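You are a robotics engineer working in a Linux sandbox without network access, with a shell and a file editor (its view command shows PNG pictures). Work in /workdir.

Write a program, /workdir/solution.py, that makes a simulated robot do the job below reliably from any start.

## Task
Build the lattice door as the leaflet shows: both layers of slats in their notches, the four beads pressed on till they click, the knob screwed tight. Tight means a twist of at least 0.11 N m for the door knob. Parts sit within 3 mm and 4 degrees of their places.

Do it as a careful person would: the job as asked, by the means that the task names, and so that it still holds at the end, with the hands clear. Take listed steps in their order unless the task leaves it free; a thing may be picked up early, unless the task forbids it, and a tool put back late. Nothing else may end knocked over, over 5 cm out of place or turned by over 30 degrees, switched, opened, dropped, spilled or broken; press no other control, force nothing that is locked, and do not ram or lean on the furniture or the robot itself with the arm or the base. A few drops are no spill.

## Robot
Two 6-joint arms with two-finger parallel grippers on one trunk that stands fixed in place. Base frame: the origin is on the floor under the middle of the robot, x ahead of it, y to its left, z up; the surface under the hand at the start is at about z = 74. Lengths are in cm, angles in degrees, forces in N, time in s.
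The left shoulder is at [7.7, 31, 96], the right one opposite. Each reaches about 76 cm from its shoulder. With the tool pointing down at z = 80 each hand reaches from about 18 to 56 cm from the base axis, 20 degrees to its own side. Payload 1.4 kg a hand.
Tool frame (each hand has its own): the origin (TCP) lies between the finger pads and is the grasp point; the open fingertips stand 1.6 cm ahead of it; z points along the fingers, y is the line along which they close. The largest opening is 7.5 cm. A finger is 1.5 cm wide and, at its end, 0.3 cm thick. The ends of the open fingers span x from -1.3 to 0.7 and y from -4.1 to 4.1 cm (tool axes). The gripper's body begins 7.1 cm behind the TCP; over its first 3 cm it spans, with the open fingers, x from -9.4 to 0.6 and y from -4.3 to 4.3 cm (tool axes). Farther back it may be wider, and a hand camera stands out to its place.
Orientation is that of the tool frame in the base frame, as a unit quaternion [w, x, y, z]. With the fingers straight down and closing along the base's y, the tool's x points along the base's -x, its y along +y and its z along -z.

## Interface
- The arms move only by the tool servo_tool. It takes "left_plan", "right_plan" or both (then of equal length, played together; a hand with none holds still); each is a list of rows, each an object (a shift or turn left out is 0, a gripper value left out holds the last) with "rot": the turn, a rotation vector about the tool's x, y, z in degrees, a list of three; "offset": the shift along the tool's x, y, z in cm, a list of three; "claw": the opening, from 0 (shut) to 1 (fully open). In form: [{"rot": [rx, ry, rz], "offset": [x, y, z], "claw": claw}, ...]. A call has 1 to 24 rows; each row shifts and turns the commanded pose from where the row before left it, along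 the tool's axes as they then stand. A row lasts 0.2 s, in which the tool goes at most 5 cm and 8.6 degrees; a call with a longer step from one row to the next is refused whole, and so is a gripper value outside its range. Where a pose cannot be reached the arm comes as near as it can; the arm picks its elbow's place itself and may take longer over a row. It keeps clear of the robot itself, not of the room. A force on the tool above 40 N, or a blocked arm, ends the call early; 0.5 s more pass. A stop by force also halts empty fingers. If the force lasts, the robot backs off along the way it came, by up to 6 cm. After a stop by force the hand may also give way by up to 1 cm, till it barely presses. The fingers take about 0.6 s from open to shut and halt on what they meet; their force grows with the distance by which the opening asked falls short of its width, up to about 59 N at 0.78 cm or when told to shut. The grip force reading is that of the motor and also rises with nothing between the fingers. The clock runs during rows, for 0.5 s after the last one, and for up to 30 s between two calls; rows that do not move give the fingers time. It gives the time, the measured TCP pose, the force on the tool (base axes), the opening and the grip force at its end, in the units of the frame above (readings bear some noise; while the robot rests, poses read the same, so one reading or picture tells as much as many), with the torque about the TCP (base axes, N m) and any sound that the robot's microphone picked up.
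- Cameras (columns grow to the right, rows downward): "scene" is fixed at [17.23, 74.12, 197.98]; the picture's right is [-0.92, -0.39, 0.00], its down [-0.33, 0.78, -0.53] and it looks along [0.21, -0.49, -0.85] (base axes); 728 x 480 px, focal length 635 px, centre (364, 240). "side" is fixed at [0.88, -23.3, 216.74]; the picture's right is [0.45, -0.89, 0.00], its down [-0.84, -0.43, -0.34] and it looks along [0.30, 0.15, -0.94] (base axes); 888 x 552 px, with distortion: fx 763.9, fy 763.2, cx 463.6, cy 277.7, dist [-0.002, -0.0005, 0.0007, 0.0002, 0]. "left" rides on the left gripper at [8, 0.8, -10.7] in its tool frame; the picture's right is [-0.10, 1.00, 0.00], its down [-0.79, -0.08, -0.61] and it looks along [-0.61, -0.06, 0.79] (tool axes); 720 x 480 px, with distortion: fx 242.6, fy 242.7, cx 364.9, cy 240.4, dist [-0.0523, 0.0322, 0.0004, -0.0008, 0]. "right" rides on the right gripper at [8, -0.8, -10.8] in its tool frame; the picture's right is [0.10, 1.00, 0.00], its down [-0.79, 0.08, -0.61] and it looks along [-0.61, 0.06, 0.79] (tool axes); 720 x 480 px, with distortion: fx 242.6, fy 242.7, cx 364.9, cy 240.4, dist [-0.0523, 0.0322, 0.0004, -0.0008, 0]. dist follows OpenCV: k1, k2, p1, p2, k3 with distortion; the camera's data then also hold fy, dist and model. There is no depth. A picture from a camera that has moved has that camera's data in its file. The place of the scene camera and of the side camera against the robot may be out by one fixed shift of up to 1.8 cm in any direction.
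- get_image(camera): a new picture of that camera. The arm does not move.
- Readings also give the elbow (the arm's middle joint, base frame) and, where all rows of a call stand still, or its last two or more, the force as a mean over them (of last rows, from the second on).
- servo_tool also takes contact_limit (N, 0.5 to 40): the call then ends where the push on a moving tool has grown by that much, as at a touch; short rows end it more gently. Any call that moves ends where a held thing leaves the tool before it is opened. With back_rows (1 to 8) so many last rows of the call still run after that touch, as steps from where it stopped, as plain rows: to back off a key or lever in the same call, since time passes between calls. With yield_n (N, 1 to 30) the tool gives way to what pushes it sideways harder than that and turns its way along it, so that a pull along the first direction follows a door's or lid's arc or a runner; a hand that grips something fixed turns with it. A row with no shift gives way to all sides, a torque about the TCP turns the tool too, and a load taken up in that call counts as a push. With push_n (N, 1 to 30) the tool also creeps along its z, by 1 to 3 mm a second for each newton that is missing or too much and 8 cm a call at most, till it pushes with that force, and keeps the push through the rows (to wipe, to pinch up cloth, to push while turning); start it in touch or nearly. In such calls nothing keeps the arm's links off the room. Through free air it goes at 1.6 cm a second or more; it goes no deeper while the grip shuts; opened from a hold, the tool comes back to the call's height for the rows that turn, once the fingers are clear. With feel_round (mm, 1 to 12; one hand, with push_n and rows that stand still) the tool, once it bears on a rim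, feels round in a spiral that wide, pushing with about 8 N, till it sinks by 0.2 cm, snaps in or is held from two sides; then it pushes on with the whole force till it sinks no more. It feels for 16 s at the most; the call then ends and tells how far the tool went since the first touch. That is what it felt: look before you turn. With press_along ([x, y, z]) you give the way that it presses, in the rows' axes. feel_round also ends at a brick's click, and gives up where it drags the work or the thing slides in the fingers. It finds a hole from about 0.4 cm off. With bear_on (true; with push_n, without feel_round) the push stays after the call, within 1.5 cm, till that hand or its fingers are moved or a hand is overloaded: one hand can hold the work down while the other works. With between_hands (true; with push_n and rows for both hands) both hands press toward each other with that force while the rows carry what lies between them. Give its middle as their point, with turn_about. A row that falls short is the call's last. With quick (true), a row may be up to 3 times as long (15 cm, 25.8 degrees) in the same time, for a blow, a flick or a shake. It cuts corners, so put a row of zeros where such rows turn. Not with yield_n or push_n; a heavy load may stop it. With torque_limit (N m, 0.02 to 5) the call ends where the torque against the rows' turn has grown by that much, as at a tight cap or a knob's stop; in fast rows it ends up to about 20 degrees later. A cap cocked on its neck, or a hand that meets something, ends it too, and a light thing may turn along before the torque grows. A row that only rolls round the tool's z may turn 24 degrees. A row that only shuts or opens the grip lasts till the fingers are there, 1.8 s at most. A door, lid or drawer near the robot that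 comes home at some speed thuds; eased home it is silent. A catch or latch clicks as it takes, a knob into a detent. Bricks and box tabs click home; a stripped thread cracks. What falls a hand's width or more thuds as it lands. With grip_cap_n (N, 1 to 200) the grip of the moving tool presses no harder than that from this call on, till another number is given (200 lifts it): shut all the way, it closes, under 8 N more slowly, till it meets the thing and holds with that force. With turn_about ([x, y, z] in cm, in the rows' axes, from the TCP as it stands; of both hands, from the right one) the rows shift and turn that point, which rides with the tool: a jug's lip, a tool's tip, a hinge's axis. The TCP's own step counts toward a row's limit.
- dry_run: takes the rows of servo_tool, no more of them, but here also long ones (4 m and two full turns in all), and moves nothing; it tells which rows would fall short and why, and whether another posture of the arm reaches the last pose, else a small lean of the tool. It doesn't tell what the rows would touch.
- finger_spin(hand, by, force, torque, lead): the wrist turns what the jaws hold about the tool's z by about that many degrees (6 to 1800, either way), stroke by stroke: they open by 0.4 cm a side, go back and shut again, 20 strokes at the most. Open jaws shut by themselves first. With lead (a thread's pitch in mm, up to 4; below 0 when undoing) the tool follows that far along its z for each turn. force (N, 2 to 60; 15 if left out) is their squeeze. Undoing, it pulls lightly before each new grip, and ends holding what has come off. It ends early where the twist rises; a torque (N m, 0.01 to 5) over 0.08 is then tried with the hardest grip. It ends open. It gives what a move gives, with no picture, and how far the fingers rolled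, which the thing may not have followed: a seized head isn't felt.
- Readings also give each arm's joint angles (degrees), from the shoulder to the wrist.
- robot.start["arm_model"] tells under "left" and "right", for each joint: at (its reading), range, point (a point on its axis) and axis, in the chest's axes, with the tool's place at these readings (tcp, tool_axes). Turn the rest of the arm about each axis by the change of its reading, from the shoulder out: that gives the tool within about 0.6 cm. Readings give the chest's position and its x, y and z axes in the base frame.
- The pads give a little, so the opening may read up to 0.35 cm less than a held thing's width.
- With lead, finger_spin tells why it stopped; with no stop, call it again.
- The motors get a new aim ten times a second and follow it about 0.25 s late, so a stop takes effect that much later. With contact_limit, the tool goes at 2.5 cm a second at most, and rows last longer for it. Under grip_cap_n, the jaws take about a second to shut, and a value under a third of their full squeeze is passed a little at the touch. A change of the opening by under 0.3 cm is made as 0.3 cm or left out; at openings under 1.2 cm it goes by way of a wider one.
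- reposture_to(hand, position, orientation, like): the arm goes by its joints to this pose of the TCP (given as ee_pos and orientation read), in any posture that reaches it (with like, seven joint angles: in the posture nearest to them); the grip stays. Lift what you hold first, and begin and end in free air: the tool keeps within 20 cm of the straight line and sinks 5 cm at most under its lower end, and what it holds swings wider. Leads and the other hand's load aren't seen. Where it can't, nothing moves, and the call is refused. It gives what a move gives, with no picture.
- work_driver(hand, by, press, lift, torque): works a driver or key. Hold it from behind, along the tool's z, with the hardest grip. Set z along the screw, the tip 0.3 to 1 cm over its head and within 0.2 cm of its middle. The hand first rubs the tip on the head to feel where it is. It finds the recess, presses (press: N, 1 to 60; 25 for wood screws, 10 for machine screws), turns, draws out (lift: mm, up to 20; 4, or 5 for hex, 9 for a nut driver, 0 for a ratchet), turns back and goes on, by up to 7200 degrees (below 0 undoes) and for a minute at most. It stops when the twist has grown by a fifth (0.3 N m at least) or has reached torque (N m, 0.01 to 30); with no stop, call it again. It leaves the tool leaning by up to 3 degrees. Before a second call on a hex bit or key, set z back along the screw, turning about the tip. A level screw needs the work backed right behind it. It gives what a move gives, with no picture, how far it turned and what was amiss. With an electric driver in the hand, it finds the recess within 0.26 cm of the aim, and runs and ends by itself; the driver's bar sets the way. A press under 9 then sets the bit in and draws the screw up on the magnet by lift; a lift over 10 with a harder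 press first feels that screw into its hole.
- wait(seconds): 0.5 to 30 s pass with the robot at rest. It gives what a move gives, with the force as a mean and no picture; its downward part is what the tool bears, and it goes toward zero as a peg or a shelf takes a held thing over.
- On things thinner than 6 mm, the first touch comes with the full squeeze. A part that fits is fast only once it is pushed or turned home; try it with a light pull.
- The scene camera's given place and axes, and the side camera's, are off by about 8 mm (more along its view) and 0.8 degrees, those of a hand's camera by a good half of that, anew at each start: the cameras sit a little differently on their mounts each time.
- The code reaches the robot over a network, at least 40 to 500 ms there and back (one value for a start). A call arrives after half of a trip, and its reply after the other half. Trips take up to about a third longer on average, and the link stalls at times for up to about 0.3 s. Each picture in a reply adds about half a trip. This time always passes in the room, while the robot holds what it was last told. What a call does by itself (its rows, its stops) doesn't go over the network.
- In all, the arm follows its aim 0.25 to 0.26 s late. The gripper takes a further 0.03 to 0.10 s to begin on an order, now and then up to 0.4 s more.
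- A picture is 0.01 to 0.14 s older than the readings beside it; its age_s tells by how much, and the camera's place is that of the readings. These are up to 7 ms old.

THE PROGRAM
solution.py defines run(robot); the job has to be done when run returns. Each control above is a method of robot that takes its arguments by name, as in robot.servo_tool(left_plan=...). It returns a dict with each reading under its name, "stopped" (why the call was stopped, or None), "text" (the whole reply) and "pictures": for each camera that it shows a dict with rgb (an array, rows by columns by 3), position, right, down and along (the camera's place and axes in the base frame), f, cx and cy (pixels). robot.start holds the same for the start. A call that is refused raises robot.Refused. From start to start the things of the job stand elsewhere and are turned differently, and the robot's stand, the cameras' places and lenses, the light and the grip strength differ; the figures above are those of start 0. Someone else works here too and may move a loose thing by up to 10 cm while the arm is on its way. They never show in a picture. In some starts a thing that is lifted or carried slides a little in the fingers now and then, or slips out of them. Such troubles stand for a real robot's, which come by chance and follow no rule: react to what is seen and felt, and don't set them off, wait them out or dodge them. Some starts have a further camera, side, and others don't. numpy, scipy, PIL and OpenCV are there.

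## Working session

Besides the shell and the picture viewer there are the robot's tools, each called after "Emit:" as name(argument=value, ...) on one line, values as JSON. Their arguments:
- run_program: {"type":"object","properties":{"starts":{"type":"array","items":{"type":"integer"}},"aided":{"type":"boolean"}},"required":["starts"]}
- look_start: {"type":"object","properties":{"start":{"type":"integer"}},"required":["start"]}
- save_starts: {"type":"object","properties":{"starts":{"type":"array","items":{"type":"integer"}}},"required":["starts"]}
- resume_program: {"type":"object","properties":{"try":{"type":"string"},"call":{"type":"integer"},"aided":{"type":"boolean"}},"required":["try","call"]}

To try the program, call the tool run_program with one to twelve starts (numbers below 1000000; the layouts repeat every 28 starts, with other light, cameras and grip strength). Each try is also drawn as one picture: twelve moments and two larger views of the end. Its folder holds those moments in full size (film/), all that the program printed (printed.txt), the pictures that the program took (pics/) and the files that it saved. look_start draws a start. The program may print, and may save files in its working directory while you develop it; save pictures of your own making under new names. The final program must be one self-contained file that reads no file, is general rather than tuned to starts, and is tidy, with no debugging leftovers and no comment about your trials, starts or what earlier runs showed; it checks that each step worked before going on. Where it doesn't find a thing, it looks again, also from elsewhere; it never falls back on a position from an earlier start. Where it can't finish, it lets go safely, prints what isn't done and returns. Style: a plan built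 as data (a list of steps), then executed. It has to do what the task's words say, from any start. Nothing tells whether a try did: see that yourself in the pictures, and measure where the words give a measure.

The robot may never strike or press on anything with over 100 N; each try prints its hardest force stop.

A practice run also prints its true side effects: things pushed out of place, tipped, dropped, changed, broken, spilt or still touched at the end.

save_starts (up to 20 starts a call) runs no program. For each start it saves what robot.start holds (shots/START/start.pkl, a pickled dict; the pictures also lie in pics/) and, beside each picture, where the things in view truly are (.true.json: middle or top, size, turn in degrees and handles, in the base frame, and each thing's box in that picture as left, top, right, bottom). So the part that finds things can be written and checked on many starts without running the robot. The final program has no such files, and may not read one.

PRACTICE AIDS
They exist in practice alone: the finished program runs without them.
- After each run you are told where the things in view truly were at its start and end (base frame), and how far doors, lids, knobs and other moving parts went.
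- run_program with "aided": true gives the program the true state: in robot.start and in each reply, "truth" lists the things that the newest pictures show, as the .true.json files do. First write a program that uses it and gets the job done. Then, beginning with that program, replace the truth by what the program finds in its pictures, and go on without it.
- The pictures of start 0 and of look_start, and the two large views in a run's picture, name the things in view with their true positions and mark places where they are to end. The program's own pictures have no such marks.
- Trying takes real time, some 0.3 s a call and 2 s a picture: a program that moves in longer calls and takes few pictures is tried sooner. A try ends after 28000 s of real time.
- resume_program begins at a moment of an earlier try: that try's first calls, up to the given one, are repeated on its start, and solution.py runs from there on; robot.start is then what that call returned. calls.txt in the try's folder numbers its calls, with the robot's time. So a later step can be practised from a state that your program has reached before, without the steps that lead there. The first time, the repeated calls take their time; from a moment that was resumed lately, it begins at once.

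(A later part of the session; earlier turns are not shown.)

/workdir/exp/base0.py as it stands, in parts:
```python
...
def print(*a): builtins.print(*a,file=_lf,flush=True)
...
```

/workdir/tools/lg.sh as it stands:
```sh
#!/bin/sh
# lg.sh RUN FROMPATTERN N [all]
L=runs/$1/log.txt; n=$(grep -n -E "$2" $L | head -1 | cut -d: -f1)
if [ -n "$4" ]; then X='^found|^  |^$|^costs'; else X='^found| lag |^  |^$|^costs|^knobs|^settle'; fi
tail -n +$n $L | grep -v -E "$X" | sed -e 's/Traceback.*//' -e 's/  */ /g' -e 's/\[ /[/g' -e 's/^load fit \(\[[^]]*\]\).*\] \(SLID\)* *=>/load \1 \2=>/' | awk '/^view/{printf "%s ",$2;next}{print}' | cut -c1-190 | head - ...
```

Emit:
run_program(starts=[200,201,202,203,204,205,206,207,208,209,210,211])

```text
start 200: the program ran to its end; ended at 1314 s after 708 calls; force stops 0; side effects: none; picture: runs/039_start200/film.png
truly, at the start (base frame, cm): door frame middle [47.3, 0.1, 75.8], turned -85.0 degrees; long slat middle [42.5, 18.3, 74.4], turned 0.0 degrees; medium slat middle [41.8, 23.5, 74.4], turned 2.0 degrees; medium slat middle [49.5, 32.7, 74.4], turned 0.0 degrees; short slat middle [25.5, 31.0, 74.4], turned -100.0 degrees; short slat middle [46.1, 52.3, 74.4], turned -166.0 degrees; long slat middle [43.4, -19.4, 74.4], turned -5.0 degrees; medium slat middle [54.3, -26.9, 74.4], turned -3.0 degrees; medium slat middle [24.3, -26.7, 74.4], turned 89.0 degrees; short slat middle [34.3, -30.1, 74.4], turned 17.0 degrees; short slat middle [62.0, -37.0, 74.4], turned -163.0 degrees; long bead middle [32.9, 44.6, 74.5], turned -86.0 degrees; short bead middle [52.2, 42.7, 74.5], turned -85.0 degrees; long bead middle [49.2, -52.9, 74.5], turned -30.0 degrees; short bead middle [39.4, -38.5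, 74.5], turned -97.0 degrees; door knob middle [61.5, 20.9, 75.2], turned -38.0 degrees
truly, at the end (base frame, cm): door frame middle [42.0, -0.4, 75.8], turned -84.0 degrees; long slat middle [42.0, 0.0, 75.2], turned -39.0 degrees; medium slat middle [39.5, -3.1, 75.2], turned -39.0 degrees; medium slat middle [44.5, 3.0, 75.2], turned -39.0 degrees; short slat middle [35.8, 5.0, 76.1], turned -129.0 degrees; short slat middle [47.0, 6.2, 75.2], turned 141.0 degrees; long slat middle [42.0, -0.1, 76.1], turned 51.0 degrees; medium slat middle [38.9, 2.5, 76.1], turned 51.0 degrees; medium slat middle [45.1, -2.6, 76.1], turned -129.0 degrees; short slat middle [36.9, -6.2, 75.2], turned -39.0 degrees; short slat middle [48.2, -5.1, 76.1], turned -129.0 degrees; long bead middle [51.9, 0.9, 77.1], turned 96.0 degrees; short bead middle [41.0, 9.9, 77.1], turned -84.0 degrees; long bead middle [32.0, -1.1, 77.1], turned 96.0 degrees; short bead middle [43.0, -10.0, 77.1], turned -84.0 degrees; door knob middle [40.7, 12.6, 78.3], turned -69.0 degrees
lay one upper long slat: the long slat has slid in the fingers
The lattice door is built.

start 201: the program ran to its end; ended at 1449 s after 690 calls; force stops 0; side effects: none; picture: runs/039_start201/film.png
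truly, at the start (base frame, cm): door frame middle [50.8, -16.0, 75.8], turned -84.0 degrees; long slat middle [47.3, 4.7, 74.4], turned -5.0 degrees; medium slat middle [56.6, 9.8, 74.4], turned -2.0 degrees; medium slat middle [47.2, 13.8, 74.4], turned 1.0 degrees; short slat middle [34.7, 23.5, 74.4], turned -149.0 degrees; short slat middle [57.0, 18.6, 74.4], turned 1.0 degrees; long slat middle [47.6, -35.3, 74.4], turned 0.0 degrees; medium slat middle [46.0, -39.0, 74.4], turned 0.0 degrees; medium slat middle [51.4, -42.6, 74.4], turned 2.0 degrees; short slat middle [39.3, -47.9, 74.4], turned 9.0 degrees; short slat middle [53.9, -47.1, 74.4], turned -5.0 degrees; long bead middle [53.6, 41.5, 74.5], turned -2.0 degrees; short bead middle [63.1, 29.2, 74.5], turned 131.0 degrees; long bead middle [49.8, -53.5, 74.5], turned 3.0 degrees; short bead middle [60.2, -61.5, 74.5], turned -111.0 degrees; door knob middle [32.0, 35.6, 75.2], turned 7.0 degrees
truly, at the end (base frame, cm): door frame middle [42.0, -16.0, 75.8], turned -84.0 degrees; long slat middle [41.9, -15.7, 76.1], turned 51.0 degrees; medium slat middle [39.5, -18.8, 75.2], turned -39.0 degrees; medium slat middle [44.5, -12.5, 75.2], turned -39.0 degrees; short slat middle [35.7, -10.6, 76.1], turned -129.0 degrees; short slat middle [47.0, -9.4, 75.2], turned -39.0 degrees; long slat middle [41.9, -15.7, 75.2], turned -39.0 degrees; medium slat middle [38.8, -13.2, 76.1], turned 51.0 degrees; medium slat middle [45.1, -18.2, 76.1], turned 51.0 degrees; short slat middle [37.0, -21.9, 75.2], turned -39.0 degrees; short slat middle [48.2, -20.7, 76.1], turned 52.0 degrees; long bead middle [32.0, -16.8, 77.1], turned -84.0 degrees; short bead middle [40.9, -5.7, 77.1], turned 96.0 degrees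; long bead middle [51.9, -14.6, 77.1], turned 96.0 degrees; short bead middle [43.1, -25.6, 77.1], turned -83.0 degrees; door knob middle [40.6, -2.9, 78.3], turned -79.0 degrees
The lattice door is built.

start 202: the program ran to its end; ended at 1778 s after 894 calls; force stops 0; side effects: none; picture: runs/039_start202/film.png
truly, at the start (base frame, cm): door frame middle [54.1, -10.5, 75.8], turned -90.0 degrees; long slat middle [37.1, 40.9, 74.4], turned 87.0 degrees; medium slat middle [73.4, 20.4, 74.4], turned 97.0 degrees; medium slat middle [44.1, 18.3, 74.4], turned -1.0 degrees; short slat middle [47.8, 42.8, 74.4], turned 27.0 degrees; short slat middle [63.4, 23.6, 74.4], turned -7.0 degrees; long slat middle [57.1, -29.3, 74.4], turned 0.0 degrees; medium slat middle [50.5, -33.7, 74.4], turned -4.0 degrees; medium slat middle [55.0, -40.4, 74.4], turned -2.0 degrees; short slat middle [34.1, -25.3, 74.4], turned 79.0 degrees; short slat middle [53.7, -49.6, 74.4], turned 63.0 degrees; long bead middle [53.0, 28.0, 74.5], turned 0.0 degrees; short bead middle [63.4, 34.6, 74.5], turned -85.0 degrees; long bead middle [40.1, -55.1, 74.5], turned 61.0 degrees; short bead middle [67.6, -55.0, 74.5], turned -117.0 degrees; door knob middle [46.2, 9.8, 75.2], turned 100.0 degrees
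truly, at the end (base frame, cm): door frame middle [44.0, -9.4, 75.8], turned -91.0 degrees; long slat middle [44.0, -9.1, 75.2], turned -46.0 degrees; medium slat middle [41.2, -6.2, 76.1], turned 45.0 degrees; medium slat middle [46.9, -6.3, 75.2], turned -46.0 degrees; short slat middle [38.4, -3.3, 76.1], turned 44.0 degrees; short slat middle [49.8, -3.5, 75.2], turned -45.0 degrees; long slat middle [44.0, -9.1, 76.1], turned 44.0 degrees; medium slat middle [41.2, -11.8, 75.2], turned -46.0 degrees; medium slat middle [46.8, -12.0, 76.1], turned 44.0 degrees; short slat middle [38.3, -14.7, 75.2], turned -46.0 degrees; short slat middle [49.7, -14.8, 76.1], turned -136.0 degrees; long bead middle [34.0, -9.0, 77.1], turned -91.0 degrees; short bead middle [44.1, 0.9, 77.1], turned -91.0 degrees; long bead middle [54.0, -9.2, 77.1], turned -91.0 degrees; short bead middle [43.9, -19.1, 77.1], turned -91.0 degrees; door knob middle [44.2, 3.7, 78.3], turned -53.0 degrees
lay one lower short slat: the short slat has slid in the fingers
lay one lower short slat: the short slat has slid in the fingers
lay one upper short slat: the short slat has slid in the fingers
The lattice door is built.

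start 203: the program ran to its end; ended at 1468 s after 777 calls; force stops 0; side effects: none; picture: runs/039_start203/film.png
truly, at the start (base frame, cm): door frame middle [52.3, -6.2, 75.8], turned -91.0 degrees; long slat middle [44.4, 12.7, 74.4], turned 0.0 degrees; medium slat middle [42.3, 39.0, 74.4], turned -8.0 degrees; medium slat middle [48.9, 22.8, 74.4], turned -10.0 degrees; short slat middle [32.4, 26.4, 74.4], turned 105.0 degrees; short slat middle [46.9, 32.2, 74.4], turned -166.0 degrees; long slat middle [47.1, -24.5, 74.4], turned -1.0 degrees; medium slat middle [46.0, -29.0, 74.4], turned 0.0 degrees; medium slat middle [48.8, -33.1, 74.4], turned 4.0 degrees; short slat middle [38.7, -37.6, 74.4], turned -3.0 degrees; short slat middle [29.6, -27.2, 74.4], turned 92.0 degrees; long bead middle [73.7, 24.8, 74.5], turned 170.0 degrees; short bead middle [48.5, 48.2, 74.5], turned -119.0 degrees; long bead middle [53.0, -44.5, 74.5], turned 179.0 degrees; short bead middle [55.3, -55.2, 74.5], turned -56.0 degrees; door knob middle [33.1, 49.9, 75.2], turned -42.0 degrees
truly, at the end (base frame, cm): door frame middle [42.8, -5.1, 75.8], turned -94.0 degrees; long slat middle [42.8, -4.7, 75.2], turned -48.0 degrees; medium slat middle [40.1, -1.8, 76.1], turned 41.0 degrees; medium slat middle [45.8, -2.1, 75.2], turned -49.0 degrees; short slat middle [37.4, 1.2, 76.1], turned -139.0 degrees; short slat middle [48.8, 0.5, 75.2], turned 131.0 degrees; long slat middle [42.7, -4.8, 76.1], turned 41.0 degrees; medium slat middle [39.7, -7.4, 75.2], turned -48.0 degrees; medium slat middle [45.4, -7.8, 76.1], turned 41.0 degrees; short slat middle [36.7, -10.1, 75.2], turned -49.0 degrees; short slat middle [48.1, -10.8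, 76.1], turned 42.0 degrees; long bead middle [32.8, -4.1, 77.1], turned 87.0 degrees; short bead middle [43.4, 5.2, 77.1], turned -94.0 degrees; long bead middle [52.8, -5.4, 77.1], turned -94.0 degrees; short bead middle [42.2, -14.7, 77.1], turned -93.0 degrees; door knob middle [43.6, 8.0, 78.3], turned 12.0 degrees
lay one lower medium slat: the fingers missed the medium slat
The lattice door is built.

start 204: the program ran to its end; ended at 1865 s after 974 calls; force stops 0; side effects: none; picture: runs/039_start204/film.png
truly, at the start (base frame, cm): door frame middle [54.2, -4.4, 75.8], turned -89.0 degrees; long slat middle [56.0, 15.3, 74.4], turned -1.0 degrees; medium slat middle [50.0, 19.7, 74.4], turned 2.0 degrees; medium slat middle [54.0, 23.5, 74.4], turned 0.0 degrees; short slat middle [36.7, 27.9, 74.4], turned -94.0 degrees; short slat middle [73.7, 24.8, 74.4], turned 31.0 degrees; long slat middle [54.0, -22.4, 74.4], turned -2.0 degrees; medium slat middle [50.2, -28.8, 74.4], turned -4.0 degrees; medium slat middle [43.7, -33.7, 74.4], turned -3.0 degrees; short slat middle [46.6, -40.9, 74.4], turned 3.0 degrees; short slat middle [67.2, -38.5, 74.4], turned -18.0 degrees; long bead middle [53.0, 33.0, 74.5], turned 0.0 degrees; short bead middle [42.6, 46.0, 74.5], turned -81.0 degrees; long bead middle [49.4, -47.4, 74.5], turned -173.0 degrees; short bead middle [50.4, -60.1, 74.5], turned -58.0 degrees; door knob middle [56.2, 37.5, 75.2], turned -61.0 degrees
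truly, at the end (base frame, cm): door frame middle [44.0, -3.8, 75.8], turned -88.0 degrees; long slat middle [44.0, -3.6, 75.2], turned -43.0 degrees; medium slat middle [41.1, -0.8, 76.1], turned 46.0 degrees; medium slat middle [46.7, -0.6, 75.2], turned -43.0 degrees; short slat middle [49.5, 2.3, 75.2], turned 136.0 degrees; short slat middle [38.2, 2.0, 76.1], turned 47.0 degrees; long slat middle [44.1, -3.5, 76.1], turned 47.0 degrees; medium slat middle [46.9, -6.2, 76.1], turned 47.0 degrees; medium slat middle [41.3, -6.4, 75.2], turned -43.0 degrees; short slat middle [38.5, -9.3, 75.2], turned -43.0 degrees; short slat middle [49.8, -9.0, 76.1], turned 47.0 degrees; long bead middle [54.0, -3.2, 77.1], turned -89.0 degrees; short bead middle [43.7, 6.5, 77.1], turned -89.0 degrees; long bead middle [34.0, -3.8, 77.1], turned -88.0 degrees; short bead middle [44.3, -13.5, 77.1], turned -88.0 degrees; door knob middle [43.7, 9.3, 78.3], turned -75.0 degrees
lay one lower long slat: the long slat has slid in the fingers
lay one lower long slat: the fingers do not come down beside the long slat
lay one lower medium slat: the medium slat has slid in the fingers
lay one upper long slat: the upper long slat does not lie in its notches
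lay one upper medium slat: stopped in row 8 (left hand): the held thing left the tool; the commanded pose is now the measured one
The lattice door is built.

start 205: the program ran to its end; ended at 1391 s after 733 calls; force stops 0; side effects: none; picture: runs/039_start205/film.png
truly, at the start (base frame, cm): door frame middle [44.7, -4.6, 75.8], turned 88.0 degrees; long slat middle [47.3, 14.1, 74.4], turned 1.0 degrees; medium slat middle [39.3, 18.7, 74.4], turned 4.0 degrees; medium slat middle [44.6, 25.3, 74.4], turned -169.0 degrees; short slat middle [44.6, 50.3, 74.4], turned -46.0 degrees; short slat middle [46.4, 36.9, 74.4], turned -173.0 degrees; long slat middle [54.7, -24.4, 74.4], turned -2.0 degrees; medium slat middle [37.7, -31.4, 74.4], turned -178.0 degrees; medium slat middle [45.3, -41.9, 74.4], turned -173.0 degrees; short slat middle [27.5, -39.9, 74.4], turned 32.0 degrees; short slat middle [62.7, -34.8, 74.4], turned -156.0 degrees; long bead middle [43.4, 31.5, 74.5], turned 1.0 degrees; short bead middle [67.5, 31.6, 74.5], turned -105.0 degrees; long bead middle [60.7, -50.0, 74.5], turned 15.0 degrees; short bead middle [36.2, -52.3, 74.5], turned -71.0 degrees; door knob middle [28.1, 45.0, 75.2], turned 78.0 degrees
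truly, at the end (base frame, cm): door frame middle [39.2, -5.0, 75.8], turned 86.0 degrees; long slat middle [39.2, -5.3, 75.2], turned -49.0 degrees; medium slat middle [39.3, 18.7, 74.4], turned 4.0 degrees; medium slat middle [36.1, -7.9, 75.2], turned 131.0 degrees; short slat middle [45.3, -0.1, 75.2], turned -49.0 degrees; short slat middle [38.1, 44.9, 74.4], turned 118.0 degrees; long slat middle [36.5, -34.8, 74.4], turned -16.0 degrees; medium slat middle [36.8, -30.0, 74.4], turned 161.0 degrees; medium slat middle [42.2, -2.7, 75.2], turned 131.0 degrees; short slat middle [33.2, -10.6, 75.2], turned 131.0 degrees; short slat middle [62.7, -34.8, 74.4], turned -156.0 degrees; long bead middle [43.4, 31.5, 74.5], turned 1.0 degrees; short bead middle [67.5, 31.6, 74.5], turned -105.0 degrees; long bead middle [60.7, -50.0, 74.5], turned 15.0 degrees; short bead middle [36.2, -52.3, 74.5], turned -71.0 degrees; door knob middle [28.1, 45.0, 75.2], turned 78.0 degrees
lay one lower long slat: the door frame is not where it was
lay one lower medium slat: the door frame is not where it was
lay one lower short slat: the door frame is not where it was
lay one upper long slat: the long slat has slid in the fingers
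lay one upper long slat: the door frame is not where it was
lay one upper long slat: the door frame is not where it was
lay one upper long slat: the door frame is not where it was
lay one upper long slat: the long slat has slid in the fingers
lay one upper long slat: the door frame is not where it was
lay one upper long slat: the door frame is not where it was
lay one upper long slat: the door frame is not where it was
lay one upper long slat: the door frame is not where it was
lay one upper long slat: stopped in row 5 (right hand): the held thing left the tool; the commanded pose is now the measured one
Not done: lay one upper long slat; lay one upper medium slat; lay one upper medium slat; lay one upper short slat; lay one upper short slat; press on one long bead; press on one long bead; press on one short bead; press on one short bead; bring the stud within reach; screw the knob tight

start 206: the program ran to its end; ended at 1493 s after 770 calls; force stops 0; side effects: none; picture: runs/039_start206/film.png
truly, at the start (base frame, cm): door frame middle [42.0, -3.1, 75.8], turned 90.0 degrees; long slat middle [39.9, 15.5, 74.4], turned -2.0 degrees; medium slat middle [43.6, 21.8, 74.4], turned -6.0 degrees; medium slat middle [53.6, 49.0, 74.4], turned -172.0 degrees; short slat middle [26.6, 30.0, 74.4], turned 112.0 degrees; short slat middle [53.2, 27.5, 74.4], turned 6.0 degrees; long slat middle [46.8, -22.4, 74.4], turned -4.0 degrees; medium slat middle [37.9, -27.5, 74.4], turned -1.0 degrees; medium slat middle [44.0, -33.5, 74.4], turned 0.0 degrees; short slat middle [42.9, -38.7, 74.4], turned 171.0 degrees; short slat middle [72.1, -28.4, 74.4], turned -84.0 degrees; long bead middle [46.6, 32.2, 74.5], turned 2.0 degrees; short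 bead middle [48.6, 38.6, 74.5], turned -86.0 degrees; long bead middle [42.6, -43.7, 74.5], turned -2.0 degrees; short bead middle [44.3, -55.2, 74.5], turned 70.0 degrees; door knob middle [36.5, 47.8, 75.2], turned 114.0 degrees
truly, at the end (base frame, cm): door frame middle [41.8, -3.0, 75.8], turned 91.0 degrees; long slat middle [41.8, -3.3, 75.2], turned -44.0 degrees; medium slat middle [44.6, -0.4, 75.2], turned -44.0 degrees; medium slat middle [38.9, -0.5, 76.1], turned -134.0 degrees; short slat middle [36.0, 2.3, 76.1], turned -134.0 degrees; short slat middle [47.4, 2.5, 75.2], turned -44.0 degrees; long slat middle [41.7, -3.3, 76.1], turned 46.0 degrees; medium slat middle [39.0, -6.1, 75.2], turned -44.0 degrees; medium slat middle [44.6, -6.1, 76.1], turned 46.0 degrees; short slat middle [36.2, -9.0, 75.2], turned 136.0 degrees; short slat middle [47.5, -8.9, 76.1], turned 46.0 degrees; long bead middle [31.8, -3.4, 77.1], turned -90.0 degrees; short bead middle [41.7, 6.7, 77.1], turned -89.0 degrees; long bead middle [51.8, -3.1, 77.1], turned 90.0 degrees; short bead middle [41.9, -13.3, 77.1], turned 91.0 degrees; door knob middle [42.0, -16.1, 78.3], turned 92.0 degrees
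lay one lower short slat: the short slat has slid in the fingers
The lattice door is built.

start 207: the program ran to its end; ended at 1699 s after 990 calls; force stops 0; side effects: none; picture: runs/039_start207/film.png
truly, at the start (base frame, cm): door frame middle [39.3, -6.1, 75.8], turned -90.0 degrees; long slat middle [44.7, 14.5, 74.4], turned -3.0 degrees; medium slat middle [41.0, 19.0, 74.4], turned 0.0 degrees; medium slat middle [46.1, 23.4, 74.4], turned -6.0 degrees; short slat middle [41.2, 28.6, 74.4], turned 7.0 degrees; short slat middle [47.2, 47.7, 74.4], turned 138.0 degrees; long slat middle [43.8, -24.4, 74.4], turned 0.0 degrees; medium slat middle [38.3, -28.9, 74.4], turned -5.0 degrees; medium slat middle [34.4, -35.7, 74.4], turned -3.0 degrees; short slat middle [56.9, -37.2, 74.4], turned -69.0 degrees; short slat middle [44.5, -59.5, 74.4], turned 177.0 degrees; long bead middle [43.0, 33.0, 74.5], turned 0.0 degrees; short bead middle [50.4, 38.3, 74.5], turned -94.0 degrees; long bead middle [40.6, -42.3, 74.5], turned -4.0 degrees; short bead middle [45.9, -47.8, 74.5], turned -90.0 degrees; door knob middle [34.1, 46.0, 75.2], turned -40.0 degrees
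truly, at the end (base frame, cm): door frame middle [44.1, -7.6, 75.8], turned -90.0 degrees; long slat middle [44.0, -7.3, 75.2], turned -45.0 degrees; medium slat middle [41.2, -4.4, 76.1], turned -135.0 degrees; medium slat middle [46.9, -4.5, 75.2], turned -45.0 degrees; short slat middle [49.7, -1.6, 75.2], turned -45.0 degrees; short slat middle [35.7, 53.5, 74.4], turned 154.0 degrees; long slat middle [44.0, -7.3, 76.1], turned 45.0 degrees; medium slat middle [41.2, -10.1, 75.2], turned -45.0 degrees; medium slat middle [30.2, 5.0, 77.1], turned 85.0 degrees; short slat middle [56.9, -37.2, 74.4], turned -69.0 degrees; short slat middle [38.4, -13.0, 75.2], turned 135.0 degrees; long bead middle [43.0, 33.0, 74.5], turned 0.0 degrees; short bead middle [50.4, 38.3, 74.5], turned -94.0 degrees; long bead middle [40.6, -42.3, 74.5], turned -4.0 degrees; short bead middle [45.9, -47.8, 74.5], turned -90.0 degrees; door knob middle [34.1, 46.0, 75.2], turned -40.0 degrees
lay one lower long slat: the door frame is not where it was
lay one lower long slat: the door frame is not where it was
lay one lower medium slat: the door frame is not where it was
lay one lower short slat: the door frame is not where it was
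lay one lower short slat: the door frame is not where it was
lay one upper medium slat: the door frame is not where it was
lay one upper medium slat: the door frame is not where it was
lay one upper medium slat: no medium slat is to be seen
lay one upper medium slat: no medium slat is to be seen
lay one upper medium slat: no medium slat is to be seen
lay one upper medium slat: no medium slat is to be seen
lay one upper medium slat: no medium slat is to be seen
lay one upper medium slat: no medium slat is to be seen
lay one upper medium slat: no medium slat is to be seen
lay one upper medium slat: no medium slat is to be seen
lay one upper medium slat: no medium slat is to be seen
lay one upper medium slat: no medium slat is to be seen
Not done: lay one upper medium slat; lay one upper short slat; lay one upper short slat; press on one long bead; press on one long bead; press on one short bead; press on one short bead; bring the stud within reach; screw the knob tight

start 208: the program ran to its end; ended at 1542 s after 915 calls; force stops 0; side effects: none; picture: runs/039_start208/film.png
truly, at the start (base frame, cm): door frame middle [46.7, -12.9, 75.8], turned 179.0 degrees; long slat middle [48.0, 4.5, 74.4], turned 0.0 degrees; medium slat middle [47.1, 10.0, 74.4], turned -1.0 degrees; medium slat middle [49.0, 13.5, 74.4], turned 0.0 degrees; short slat middle [39.4, 19.8, 74.4], turned 5.0 degrees; short slat middle [45.1, 40.8, 74.4], turned 127.0 degrees; long slat middle [50.3, -35.0, 74.4], turned -1.0 degrees; medium slat middle [50.0, -39.6, 74.4], turned 2.0 degrees; medium slat middle [49.0, -43.5, 74.4], turned 0.0 degrees; short slat middle [32.3, -49.0, 74.4], turned 101.0 degrees; short slat middle [62.4, -47.4, 74.4], turned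 -1.0 degrees; long bead middle [60.0, 19.3, 74.5], turned -8.0 degrees; short bead middle [45.5, 27.6, 74.5], turned -110.0 degrees; long bead middle [52.4, -52.5, 74.5], turned 3.0 degrees; short bead middle [47.4, -71.4, 74.5], turned 170.0 degrees; door knob middle [29.1, 8.1, 75.2], turned -114.0 degrees
truly, at the end (base frame, cm): door frame middle [38.3, -27.7, 75.8], turned -179.0 degrees; long slat middle [38.6, -27.7, 76.1], turned -44.0 degrees; medium slat middle [35.9, -30.6, 76.1], turned -44.0 degrees; medium slat middle [41.5, -24.9, 76.1], turned -44.0 degrees; short slat middle [32.9, -22.1, 75.2], turned 46.0 degrees; short slat middle [44.2, -22.0, 76.1], turned 136.0 degrees; long slat middle [38.6, -27.7, 75.2], turned 46.0 degrees; medium slat middle [41.5, -30.5, 75.2], turned 46.0 degrees; medium slat middle [35.7, -24.9, 75.2], turned 46.0 degrees; short slat middle [44.4, -33.3, 75.2], turned -134.0 degrees; short slat middle [33.1, -33.4, 76.1], turned -44.0 degrees; long bead middle [38.5, -17.7, 77.1], turned 1.0 degrees; short bead middle [28.6, -27.9, 77.1], turned -179.0 degrees; long bead middle [38.7, -37.7, 77.1], turned 0.0 degrees; short bead middle [48.6, -27.6, 77.1], turned 1.0 degrees; door knob middle [51.4, -27.6, 78.3], turned 29.0 degrees
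lay one lower medium slat: the medium slat has slid in the fingers
lay one lower medium slat: stopped in row 6 (right hand): the held thing left the tool; the commanded pose is now the measured one
lay one upper medium slat: the medium slat has slid in the fingers
lay one upper medium slat: stopped in row 6 (left hand): the held thing left the tool; the commanded pose is now the measured one
press on one short bead: stopped in row 6 (right hand): the held thing left the tool; the commanded pose is now the measured one
The lattice door is built.

start 209: the program ran to its end; ended at 1586 s after 801 calls; force stops 0; side effects: none; picture: runs/039_start209/film.png
truly, at the start (base frame, cm): door frame middle [51.4, 0.9, 75.8], turned -94.0 degrees; long slat middle [56.7, 21.9, 74.4], turned -12.0 degrees; medium slat middle [32.4, 35.3, 74.4], turned 88.0 degrees; medium slat middle [56.6, 28.9, 74.4], turned 0.0 degrees; short slat middle [42.7, 33.7, 74.4], turned 1.0 degrees; short slat middle [59.4, 33.4, 74.4], turned -7.0 degrees; long slat middle [51.3, -17.8, 74.4], turned 3.0 degrees; medium slat middle [57.0, -23.2, 74.4], turned -3.0 degrees; medium slat middle [56.8, -27.8, 74.4], turned -4.0 degrees; short slat middle [40.0, -28.1, 74.4], turned -102.0 degrees; short slat middle [60.8, -33.1, 74.4], turned 9.0 degrees; long bead middle [53.0, 38.0, 74.5], turned 0.0 degrees; short bead middle [45.5, 54.8, 74.5], turned -175.0 degrees; long bead middle [51.1, -38.7, 74.5], turned 1.0 degrees; short bead middle [59.2, -54.4, 74.5], turned 140.0 degrees; door knob middle [61.1, 50.8, 75.2], turned 170.0 degrees
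truly, at the end (base frame, cm): door frame middle [44.1, 0.7, 75.8], turned -93.0 degrees; long slat middle [44.2, 1.1, 75.2], turned -48.0 degrees; medium slat middle [41.2, -1.6, 75.2], turned -48.0 degrees; medium slat middle [47.1, 3.8, 75.2], turned -48.0 degrees; short slat middle [38.8, 7.0, 76.1], turned 41.0 degrees; short slat middle [50.1, 6.5, 75.2], turned -48.0 degrees; long slat middle [44.1, 1.1, 76.1], turned 42.0 degrees; medium slat middle [46.8, -1.9, 76.1], turned 42.0 degrees; medium slat middle [41.5, 4.0, 76.1], turned 42.0 degrees; short slat middle [38.2, -4.2, 75.2], turned 132.0 degrees; short slat middle [49.5, -4.9, 76.1], turned 42.0 degrees; long bead middle [34.1, 1.6, 77.1], turned -93.0 degrees; short bead middle [44.7, 11.1, 77.1], turned 87.0 degrees; long bead middle [54.1, 0.5, 77.1], turned 87.0 degrees; short bead middle [43.6, -8.9, 77.1], turned 87.0 degrees; door knob middle [44.8, 13.9, 78.3], turned 61.0 degrees
lay one upper long slat: the long slat has slid in the fingers
press on one short bead: the short bead has slid in the fingers
The lattice door is built.

start 210: the program ran to its end; ended at 1726 s after 799 calls; force stops 0; side effects: none; picture: runs/039_start210/film.png
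truly, at the start (base frame, cm): door frame middle [44.1, -3.7, 75.8], turned -88.0 degrees; long slat middle [43.0, 14.5, 74.4], turned 0.0 degrees; medium slat middle [41.7, 19.9, 74.4], turned 1.0 degrees; medium slat middle [44.0, 23.5, 74.4], turned 0.0 degrees; short slat middle [35.5, 28.2, 74.4], turned -4.0 degrees; short slat middle [65.2, 38.0, 74.4], turned -173.0 degrees; long slat middle [47.5, -23.3, 74.4], turned -7.0 degrees; medium slat middle [39.9, -30.3, 74.4], turned -8.0 degrees; medium slat middle [52.6, -56.5, 74.4], turned 174.0 degrees; short slat middle [35.5, -43.5, 74.4], turned 69.0 degrees; short slat middle [26.0, -17.1, 74.4], turned -94.0 degrees; long bead middle [43.0, 33.0, 74.5], turned 0.0 degrees; short bead middle [35.0, 49.5, 74.5], turned 62.0 degrees; long bead middle [63.8, -34.6, 74.5], turned 171.0 degrees; short bead middle [58.7, -44.3, 74.5], turned -84.0 degrees; door knob middle [46.2, 38.3, 75.2], turned 160.0 degrees
truly, at the end (base frame, cm): door frame middle [41.3, -3.5, 75.8], turned -88.0 degrees; long slat middle [41.3, -3.2, 75.2], turned -43.0 degrees; medium slat middle [44.0, -0.3, 75.2], turned -43.0 degrees; medium slat middle [38.4, -0.5, 76.1], turned 47.0 degrees; short slat middle [46.7, 2.7, 75.2], turned -43.0 degrees; short slat middle [35.4, 2.3, 76.1], turned -133.0 degrees; long slat middle [41.3, -3.2, 76.1], turned 47.0 degrees; medium slat middle [38.5, -6.0, 75.2], turned -43.0 degrees; medium slat middle [44.2, -5.9, 76.1], turned -133.0 degrees; short slat middle [35.8, -9.1, 75.2], turned 137.0 degrees; short slat middle [47.1, -8.6, 76.1], turned -133.0 degrees; long bead middle [31.3, -3.5, 77.1], turned -88.0 degrees; short bead middle [41.0, 6.8, 77.1], turned 92.0 degrees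; long bead middle [51.3, -2.9, 77.1], turned -88.0 degrees; short bead middle [41.6, -13.2, 77.1], turned -88.0 degrees; door knob middle [40.9, 9.6, 78.3], turned 147.0 degrees
lay one lower medium slat: the medium slat has slid in the fingers
lay one upper medium slat: the medium slat has slid in the fingers
The lattice door is built.

start 211: the program ran to its end; ended at 1254 s after 768 calls; force stops 0; side effects: none; picture: runs/039_start211/film.png
truly, at the start (base frame, cm): door frame middle [34.3, 0.2, 75.8], turned -89.0 degrees; long slat middle [38.8, 17.6, 74.4], turned 1.0 degrees; medium slat middle [41.4, 24.3, 74.4], turned -1.0 degrees; medium slat middle [39.0, 28.5, 74.4], turned 0.0 degrees; short slat middle [22.9, 31.7, 74.4], turned 97.0 degrees; short slat middle [59.2, 32.2, 74.4], turned 173.0 degrees; long slat middle [30.2, -19.1, 74.4], turned -178.0 degrees; medium slat middle [36.4, -23.7, 74.4], turned 4.0 degrees; medium slat middle [34.1, -28.6, 74.4], turned -2.0 degrees; short slat middle [56.7, -50.8, 74.4], turned -27.0 degrees; short slat middle [52.4, -30.0, 74.4], turned 12.0 degrees; long bead middle [41.1, 39.3, 74.5], turned 177.0 degrees; short bead middle [33.2, 54.2, 74.5], turned 141.0 degrees; long bead middle [36.2, -38.3, 74.5], turned 0.0 degrees; short bead middle [43.4, -43.0, 74.5], turned -88.0 degrees; door knob middle [21.8, 43.4, 75.2], turned 179.0 degrees
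truly, at the end (base frame, cm): door frame middle [38.3, 0.2, 75.8], turned -89.0 degrees; long slat middle [38.3, 0.5, 76.1], turned 46.0 degrees; medium slat middle [41.1, 3.4, 75.2], turned -44.0 degrees; medium slat middle [35.6, -2.4, 75.2], turned -44.0 degrees; short slat middle [43.9, 6.3, 75.2], turned 136.0 degrees; short slat middle [32.6, 6.1, 76.1], turned -135.0 degrees; long slat middle [38.3, 0.5, 75.2], turned -44.0 degrees; medium slat middle [35.4, 3.3, 76.1], turned 46.0 degrees; medium slat middle [41.2, -2.3, 76.1], turned 46.0 degrees; short slat middle [44.0, -5.0, 76.1], turned 46.0 degrees; short slat middle [32.7, -5.2, 75.2], turned -44.0 degrees; long bead middle [48.3, 0.6, 77.1], turned 91.0 degrees; short bead middle [38.2, 10.5, 77.1], turned 91.0 degrees; long bead middle [28.3, 0.4, 77.1], turned 91.0 degrees; short bead middle [38.4, -9.5, 77.1], turned -89.0 degrees; door knob middle [38.2, 13.3, 78.3], turned -36.0 degrees
lay one lower short slat: the fingers missed the short slat
The lattice door is built.
```

```bash
cd /workdir; tools/lg.sh 039_start205 '.' 70 | cut -c1-220; grep -n "def see_door" -A14 src/p6_job.py
```

```text
1 2 3 4 5 6 door search 0.88 817 [44.37 -6.08 74.89] 89.27
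sight 0.88 817 misfit 0.01 0.01
7 sight 0.88 723 misfit 0.06 0.06
8 sight 0.77 711 misfit 0.14 0.16
9 sight 0.87 687 misfit 0.14 0.20
10 sight 0.88 725 misfit 0.12 0.20
11 sight 0.86 686 misfit 0.12 0.20
12 sight 0.86 563 misfit 0.90 5.50
sight 0.87 559 misfit 0.12 0.16
sight 0.92 368 misfit 0.12 0.17
sight 0.90 474 misfit 0.12 0.18
13 14 15 16 17 18 door search 0.87 815 [38.81 -7.03 72.56] 82.94
sight 0.87 815 misfit 0.11 0.19
19 sight 0.86 721 misfit 0.11 0.19
20 sight 0.82 680 misfit 0.11 0.19
21 sight 0.75 684 misfit 0.12 0.19
22 sight 0.86 694 misfit 0.11 0.19
23 sight 0.78 663 misfit 0.11 0.19
24 sight 0.91 344 misfit 0.11 0.19
sight 0.89 463 misfit 0.11 0.20
sight 0.85 634 misfit 0.11 0.20
sight 0.85 553 misfit 0.11 0.19
knob fit lying knob [-0.18 -0.12 252.61] contrast 1.63 [1080, 1475, 1472, 1472, 1658, 1654, 1657]
door [40.86 -5.5 ] 82.47 [array([6.05, 1.31, 0.04, 1.14, 0.06, -1.11, -0.44, 0.4 , 0.43, -0.29, -0.15, -0.14, 0.75, 0.44, 0.34, -1.15, -0.03, 0.08, 0.12]), array([-2.47, 0.85, 0.19, -2.38, 0
CHECKPOINT 0 call 49 t 91.90
CHECKPOINT 1 call 49 t 91.90
===== lower long slat [0. 0.] long slat [45.51 13.13] 1.60 left [7.3 0. 1.72 -0. 5. -0. ]
25 bar fit [0.93, 0.4] [0.01 -0.22 0. 0. 0. 0.89]
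26 load fit 0.98 [0.01 -0.05 -0.1 ] gain -0.09
27 load fit 0.93 [0. -0.02 0.01] gain 0.02
door fit 0.28 586 [-0.62 -0.07 0.12 -1.88 0.37 1.22]
TROUBLE lay one lower long slat ion.py", line 1954, in carry_out
<run_path>.Trouble: the door frame is not where it was
28 29 30 31 way 7 -8 0 LACK 1.55
32 way 5 -14 0 LACK 2.05
33 34 35 36 37 38 39 door search 0.88 706 [35.43 -5.56 73.9 ] 79.40
knob fit lying knob [-0.21 -0.13 252.65] contrast 1.63 [1080, 1424, 1419, 1419, 1641, 1639, 1640]
===== lower long slat [0. 0.] long slat [37.4 52.49] 0.85 left [7.41 0. 1.72 -0. 10. -0. ]
40 bar fit [1.0, 0.43] [0.32 0.11 0. 0. 0. -0.16]
41 load fit 0.98 [-0.01 0.03 0.01] gain -0.30
42 load fit 0.97 [0.01 0.04 0.12] gain 0.00
door fit 0.87 543 [0.08 -0.02 -0.01 -0.05 0.03 0.05]
near end [0.1 -0.02 0.66 0.13 0.03 2. ]
far on rim [0.34 0.03 -0.28 0.38 0.08 1.08]
far swayed 2 [0.19 0. -0.17 0.19 0.08 -0.41]
outlook 8.27 1.00 0.62 94.55
43 door fit 0.73 637 [0.08 0.23 0.02 0.01 0.18 -0.07]
outlook 9.63 1.00 0.62 179.89
44 door fit 0.84 642 [-0.09 -0.08 0. -0.17 0.23 0.14]
CHECK [(85, 0.95), (85, 0.99)] [0.01 0.03 0.02 0.03]
CHECKPOINT 2 call 122 t 247.20
===== lower medium slat [-2.83 2.83] medium slat [44.15 24.61] 0.90 left [3.41 0. 1.72 -0. 10. -0. ]
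45 bar fit [0.95, 0.4] [0.08 -0.23 0. 0. 0. -0.61]
46 load fit 1.00 [0.01 -0.02 0.08] gain -0.01
47 load fit 0.97 [-0. 0. 0.2] gain -0.02
door fit 0.80 529 [0.07 -0.04 -0.01 0.05 -0.04 -0.01]
near end [0.05 0.12 0.77 0.11 0.09 2.33]
far on rim [0.16 0.06 -0.27 0.23 0.08 1.44]
far swayed 2 [0.1 0.1 -0.3 0.1 0.15 -0.12]
outlook 7.68 1.00 0.62 91.76
48 door fit 0.79 563 [-0.04 0.16 0.02 0.18 0.33 -0.14]
outlook 8.92 1.00 0.69 179.84
49 door fit 0.86 379 [-0.07 -0.03 0.03 -0.07 0.25 0.06]
CHECK [(90, 0.92), (91, 0.95)] [0.03 0.03 0.13 0.16]
CHECKPOINT 3 call 148 t 304.50
===== lower medium slat [2.83 -2.83] medium slat [37.82 -31.62] 1.16 right [3.3 0. 1.72 -0. 5. -0. ]
50 bar fit [0.94, 0.42] [-0.1 -0.2 0. 0. 0. -1.02]
51 load fit 0.96 [-0.06 -0.01 0.15] gain -0.05
52 load fit 0.93 [-0.01 -0.01 0.11] gain -0.01
door fit 0.86 516 [1.13 -5.4 0.06 0.02 -0.21 3.06]
147:    def see_door(self, view, *covered):
148-        """The door's pose as this arm meets it here; these solids may hide some of it."""
149-        held = view.arm.held
150-        if held:
151-            covered += (apply(view.tool @ held.pose, corners(held.kind.size)),)
152-        fit = self.door.fit(view, self.door.pose, covered)
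153-        trace("door fit", fit.score, len(fit.points), twist(inv(self.door.pose) @ fit.pose))
154-        if not is_door(fit) or norm(apply(fit.pose, FRAME_BOX) - self.door.solid, axis=1).max() > 1.5:
155-            raise Trouble("the door frame is not where it was")
156-        self.door.pose = level(fit.pose)
157-        return fit.pose
158-
159-    def see_load(self, view):
160-        """Measures how a bar lies in the fingers, and makes sure that it has not slid in them."""
161-        kind, held = view.arm.held
```

```bash
cd /workdir; tools/lg.sh 039_start207 '.' 70 | cut -c1-220
```

```text
1 2 3 4 5 6 door search 0.94 749 [39.94 -8.02 74.78] 89.77
sight 0.94 749 misfit 0.01 0.01
7 sight 0.90 724 misfit 0.10 0.10
8 sight 0.85 718 misfit 0.10 0.14
9 sight 0.88 697 misfit 0.10 0.13
10 sight 0.82 719 misfit 0.08 0.14
11 sight 0.88 696 misfit 0.10 0.16
12 sight 0.87 468 misfit 0.10 0.15
sight 0.94 459 misfit 0.10 0.15
sight 0.87 616 misfit 0.10 0.17
13 14 15 16 17 18 door search 0.80 783 [43.48 -10.86 72.68] 86.96
sight 0.80 783 misfit 0.10 0.17
19 sight 0.85 768 misfit 0.11 0.18
20 sight 0.85 730 misfit 0.10 0.18
21 sight 0.86 718 misfit 0.10 0.18
22 sight 0.87 721 misfit 0.10 0.18
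23 sight 0.84 736 misfit 0.09 0.18
24 sight 0.89 386 misfit 0.09 0.18
sight 0.88 540 misfit 0.09 0.18
sight 0.81 627 misfit 0.09 0.18
sight 0.83 624 misfit 0.09 0.18
knob fit lying knob [-0.3 -0.14 143.68] contrast 1.67 [826, 1142, 1261, 1262, 1262, 1138, 1139]
door [42.14 -6.39] -85.40 [array([-3.63, 1.07, 0.07, 2.8 , 1.6 , 0.49, 0.29, 0.02, -0.24, 0.22, 0.11, -0.2 , 0.82, 0.44, 0.27, -1.06, 0.38, -0.5 , 0.16]), array([5.34, 0.93, -0.03, -4.6 , 0.
CHECKPOINT 0 call 50 t 75.50
CHECKPOINT 1 call 50 t 75.50
===== lower long slat [0. 0.] long slat [46.04 14.25] 0.98 left [7.3 0. 1.72 -0. 5. -0. ]
25 bar fit [0.95, 0.41] [-0.16 -0.16 0. 0. 0. 0.87]
26 load fit 0.89 [-0.01 -0.03 -0.09] gain 0.05
27 load fit 0.93 [0. -0.02 0.07] gain 0.07
door fit 0.77 491 [1.73 5.14 -0.01 0.07 -0.33 -0.53]
TROUBLE lay one lower long slat ion.py", line 1954, in carry_out
<run_path>.Trouble: the door frame is not where it was
28 29 30 31 32 33 34 35 36 37 38 39 door search 0.84 774 [42.07 -6.38 73.93] -85.32
knob fit lying knob [-0.32 -0.15 142.71] contrast 1.69 [982, 1287, 1441, 1441, 1441, 1289, 1289]
===== lower long slat [0. 0.] long slat [37.44 54.78] 1.44 left [7.41 0. 1.72 -0. 10. -0. ]
40 bar fit [0.98, 0.43] [0.27 -0.24 0. 0. 0. -0.34]
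41 load fit 0.93 [-0. -0.02 -0.07] gain 0.02
42 load fit 0.90 [-0. -0.01 0.04] gain 0.02
door fit 0.63 494 [1.77 5.28 -0.04 0.12 -0.46 -0.63]
TROUBLE lay one lower long slat ion.py", line 1954, in carry_out
<run_path>.Trouble: the door frame is not where it was
43 44 45 46 47 48 49 50 51 52 way 7 -4 0 LACK 1.35
53 way 5 -14 0 LACK 1.80
54 door search 0.80 834 [47.38 -7.78 73.93] -86.13
knob fit lying knob [-0.31 -0.09 143.17] contrast 1.69 [1000, 1286, 1419, 1421, 1420, 1288, 1286]
===== lower long slat [0. 0.] long slat [27.25 32.22] 1.38 left [7.41 0. 1.72 -0. 10. -0. ]
55 bar fit [0.99, 0.41] [-0.1 -0.07 0. 0. 0. -0.41]
56 load fit 0.95 [-0.09 0.05 0.25] gain -0.08
57 load fit 0.93 [-0.02 0.03 0.37] gain 0.05
door fit 0.87 552 [0.07 -0.11 0.06 0.02 -0.14 0.04]
near end [0.06 0.13 0.9 0.09 0.2 2.25]
far on rim [0.22 0.14 -0.13 0.26 0.08 1.34]
far swayed 2 [0.08 0.11 -0.17 0.09 -0.02 -0.35]
outlook 9.27 1.00 0.63 89.51
58 door fit 0.80 644 [-0.09 0. 0.02 0.19 -0.12 -0.02]
outlook 10.59 1.00 0.61 149.94
59 door fit 0.85 660 [0.08 0.01 0.1 0.14 -0.02 -0.01]
CHECK [(84, 0.92), (85, 0.98)] [0.03 0.04 0.01 0.03]
CHECKPOINT 2 call 167 t 269.90
===== lower medium slat [-2.83 2.83] medium slat [46.78 23.3 ] 1.56 left [3.51 0. 1.72 -0. 15. -0. ]
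60 bar fit [0.99, 0.4] [-0.13 -0.09 0. 0. 0. -0.12]
61 load fit 0.99 [-0.04 -0. 0.4 ] gain -0.00
62 load fit 0.97 [-0. 0.03 0.26] gain 0.01
door fit 0.79 593 [0.01 -0.04 0.09 0.02 -0.06 0.06]
near end [0.02 -0.01 0.85 0.08 -0.05 2.4 ]
far on rim [0.19 -0. -0.38 0.26 -0.06 1.32]
far swayed 2 [-0. 0.1 -0.16 -0. 0.03 -0.07]
outlook 7.60 1.00 0.60 93.62
63 door fit 0.81 325 [-0.18 -0.09 0.09 0.28 -0.25 -0.02]
outlook 9.32 1.00 0.65 179.93
```

```bash
cd /workdir; cat tools/ed.py; grep -n "def get_bearings" -A52 src/p6_job.py; for r in runs/03[5-9]_*; do grep -h '^door \[' $r/log.txt | sed -e 's/  */ /g' | python3 -c "
import sys,re
for l in sys.stdin:
    a=re.findall(r'array\(\[\s*([-\d.]+)',l); print('$r'[5:],a,end='; ')
"; done
```

```text
import glob
def sub(old,new):
    fs=[f for f in glob.glob('/workdir/src/*.py') if old in open(f).read()]
    assert len(fs)==1 and open(fs[0]).read().count(old)==1,(old,fs)
    s=open(fs[0]).read();open(fs[0],'w').write(s.replace(old,new))
def between(start,end,new):
    fs=[f for f in glob.glob('/workdir/src/*.py') if start in open(f).read()];assert len(fs)==1,(start,fs)
    s=open(fs[0]).read();assert s.count(start)==1,start;i=s.index(start);j=s.index(end,i+1) if end else len(s);open(fs[0],'w').write(s[:i]+new+s[j:])
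90:    def get_bearings(self):
91-        """Finds the door, calibrates both arms on it and surveys the table."""
92-        sightings, strays, fingers, wide, close = [], [], [], [], []
93-        self.door.pose = None
94-        for arm in self.arms:
95-            arm.errors = USUAL_ERRORS
96-
97-        def sight(view, fit):
98-            if not is_door(fit) or len(fit.points) < 260:
99-                return
100-            sightings.append((view.arm, view.q, inv(view.camera) @ fit.pose))
101-            where, misfits = calibrate(self.arms, sightings, fingers, self.door.pose)
102-            trace("sight", fit.score, len(fit.points), "misfit", misfits.mean(), misfits.max())
103-            if misfits.max() > 0.55 or norm(view.arm.errors[16:]) > 0.9:
104-                strays.append(sightings.pop())
105-                if len(strays) > 2 or not sightings:
106-                    raise Trouble("the door frame has moved")
107-                where, _ = calibrate(self.arms, sightings, fingers, self.door.pose)
108-            self.door.pose = where
109-
110-        for arm in self.arms:
111-            views = self.look_round(arm)
112-            fingers += [(arm, tip) for tip in map(locate_fingers, views) if tip is not None]
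113-            view, fit = self.search_door(views[-3:])
114-            sight(view, fit)
115-            for look in CLOSE_LOOKS:
116-                close.append(self.look_from(arm, self.facing_door(arm, *look)))
117-                sight(close[-1], self.door.fit(close[-1], self.door.pose))
118-            for other in views[2:]:
119-                if other is not view:
120-                    sight(other, self.door.fit(other, self.door.pose))
121-            if sum(seer is arm for seer, _, _ in sightings) < 5:
122-                raise Trouble("the door frame is not seen well enough")
123-            wide += views
124-        self.door.pose = max(self.door.pose @ HALF_TURNS, key=lambda way: sum(self.door.stud_sign(view, way) for view in close))
125-        self.map_table(wide)
126-        trace("door", self.door.pose[:2, 3], yaw_of(self.door.pose), [arm.errors for arm in self.arms])
127-
128-    def search_door(self, views):
129-        """Finds the door in these pictures. Returns the one that shows it best, and the fit."""
130-        view, fit = max(((view, self.door.search(view)) for view in views), key=lambda pair: pair[1].matched.sum())
131-        turned = fit.pose @ flat(0, 0, 0, [0, 90, 180, 270])
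132-        if self.door.pose is not None:
133-            turned = turned[[abs(yaw_of(inv(self.door.pose) @ turned)).argmin()]]
134-        fit = max((self.door.fit(view, guess) for guess in turned), key=lambda fit: fit.score)
135-        trace("door search", fit.score, len(fit.points), fit.pose[:3, 3], yaw_of(fit.pose))
136-        if not is_door(fit):
137-            raise Trouble("the door frame is not to be seen")
138-        self.door.pose = level(fit.pose)
139-        return view, fit
140-
141-    def survey(self):
142-        """Looks over the whole table again."""
035_start111 ['0.01', '0.54']; 035_start112 ['0.11', '0.34']; 035_start113 ['0.64', '0.55']; 035_start114 ['0.26', '0.39']; 035_start115 ['0.9', '0.22']; 035_start116 ['0.13', '0.01']; 035_start117 ['0.6', '0.54']; 035_start118 ['0.23', '0.14']; 035_start119 ['-0.21', '0.71']; 035_start124 ['0.16', '0.15']; 035_start127 ['0.02', '-0.61']; 035_start129 ['0.62', '0.05']; 036_start100 ['0.36', '0.29']; 036_start102 ['-0.34', '-0.02']; 036_start103 ['0.63', '0.28']; 036_start104 ['0.81', '-0.02']; 036_start105 ['0.34', '0.33']; 036_start120 ['0.4', '0.35']; 036_start121 ['0.2', '0.43']; 036_start122 ['0.19', '0.12']; 036_start123 ['0.54', '0.41']; 036_start125 ['0.19', '0.1']; 036_start126 ['0.25', '-0.44']; 036_start152 ['0.09', '0.14']; 038_start106 ['-0.', '-0.3']; 038_start107 ['-0.11', '-0.15']; 038_start108 ['0.52', '0.42']; 038_start109 ['0.17', '-0.72']; 038_start110 ['0.33', '0.17']; 038_start131 ['0.71', '0.3']; 038_start180 ['0.05', '0.12']; 039_start200 ['0.11', '0.02']; 039_start201 ['0.75', '0.68']; 039_start202 ['0.24', '0.21']; 039_start203 ['-0.31', '0.54']; 039_start204 ['0.4', '0.3']; 039_start205 ['6.05', '-2.47']; 039_start206 ['0.19', '0.14']; 039_start207 ['-3.63', '5.34']; 039_start208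 ['0.08', '0.12']; 039_start209 ['0.17', '0.1']; 039_start210 ['0.27', '-0.43']; 039_start211 ['0.04', '-0.53']; grep: runs/037_start0/log.txt: No such file or directory
```

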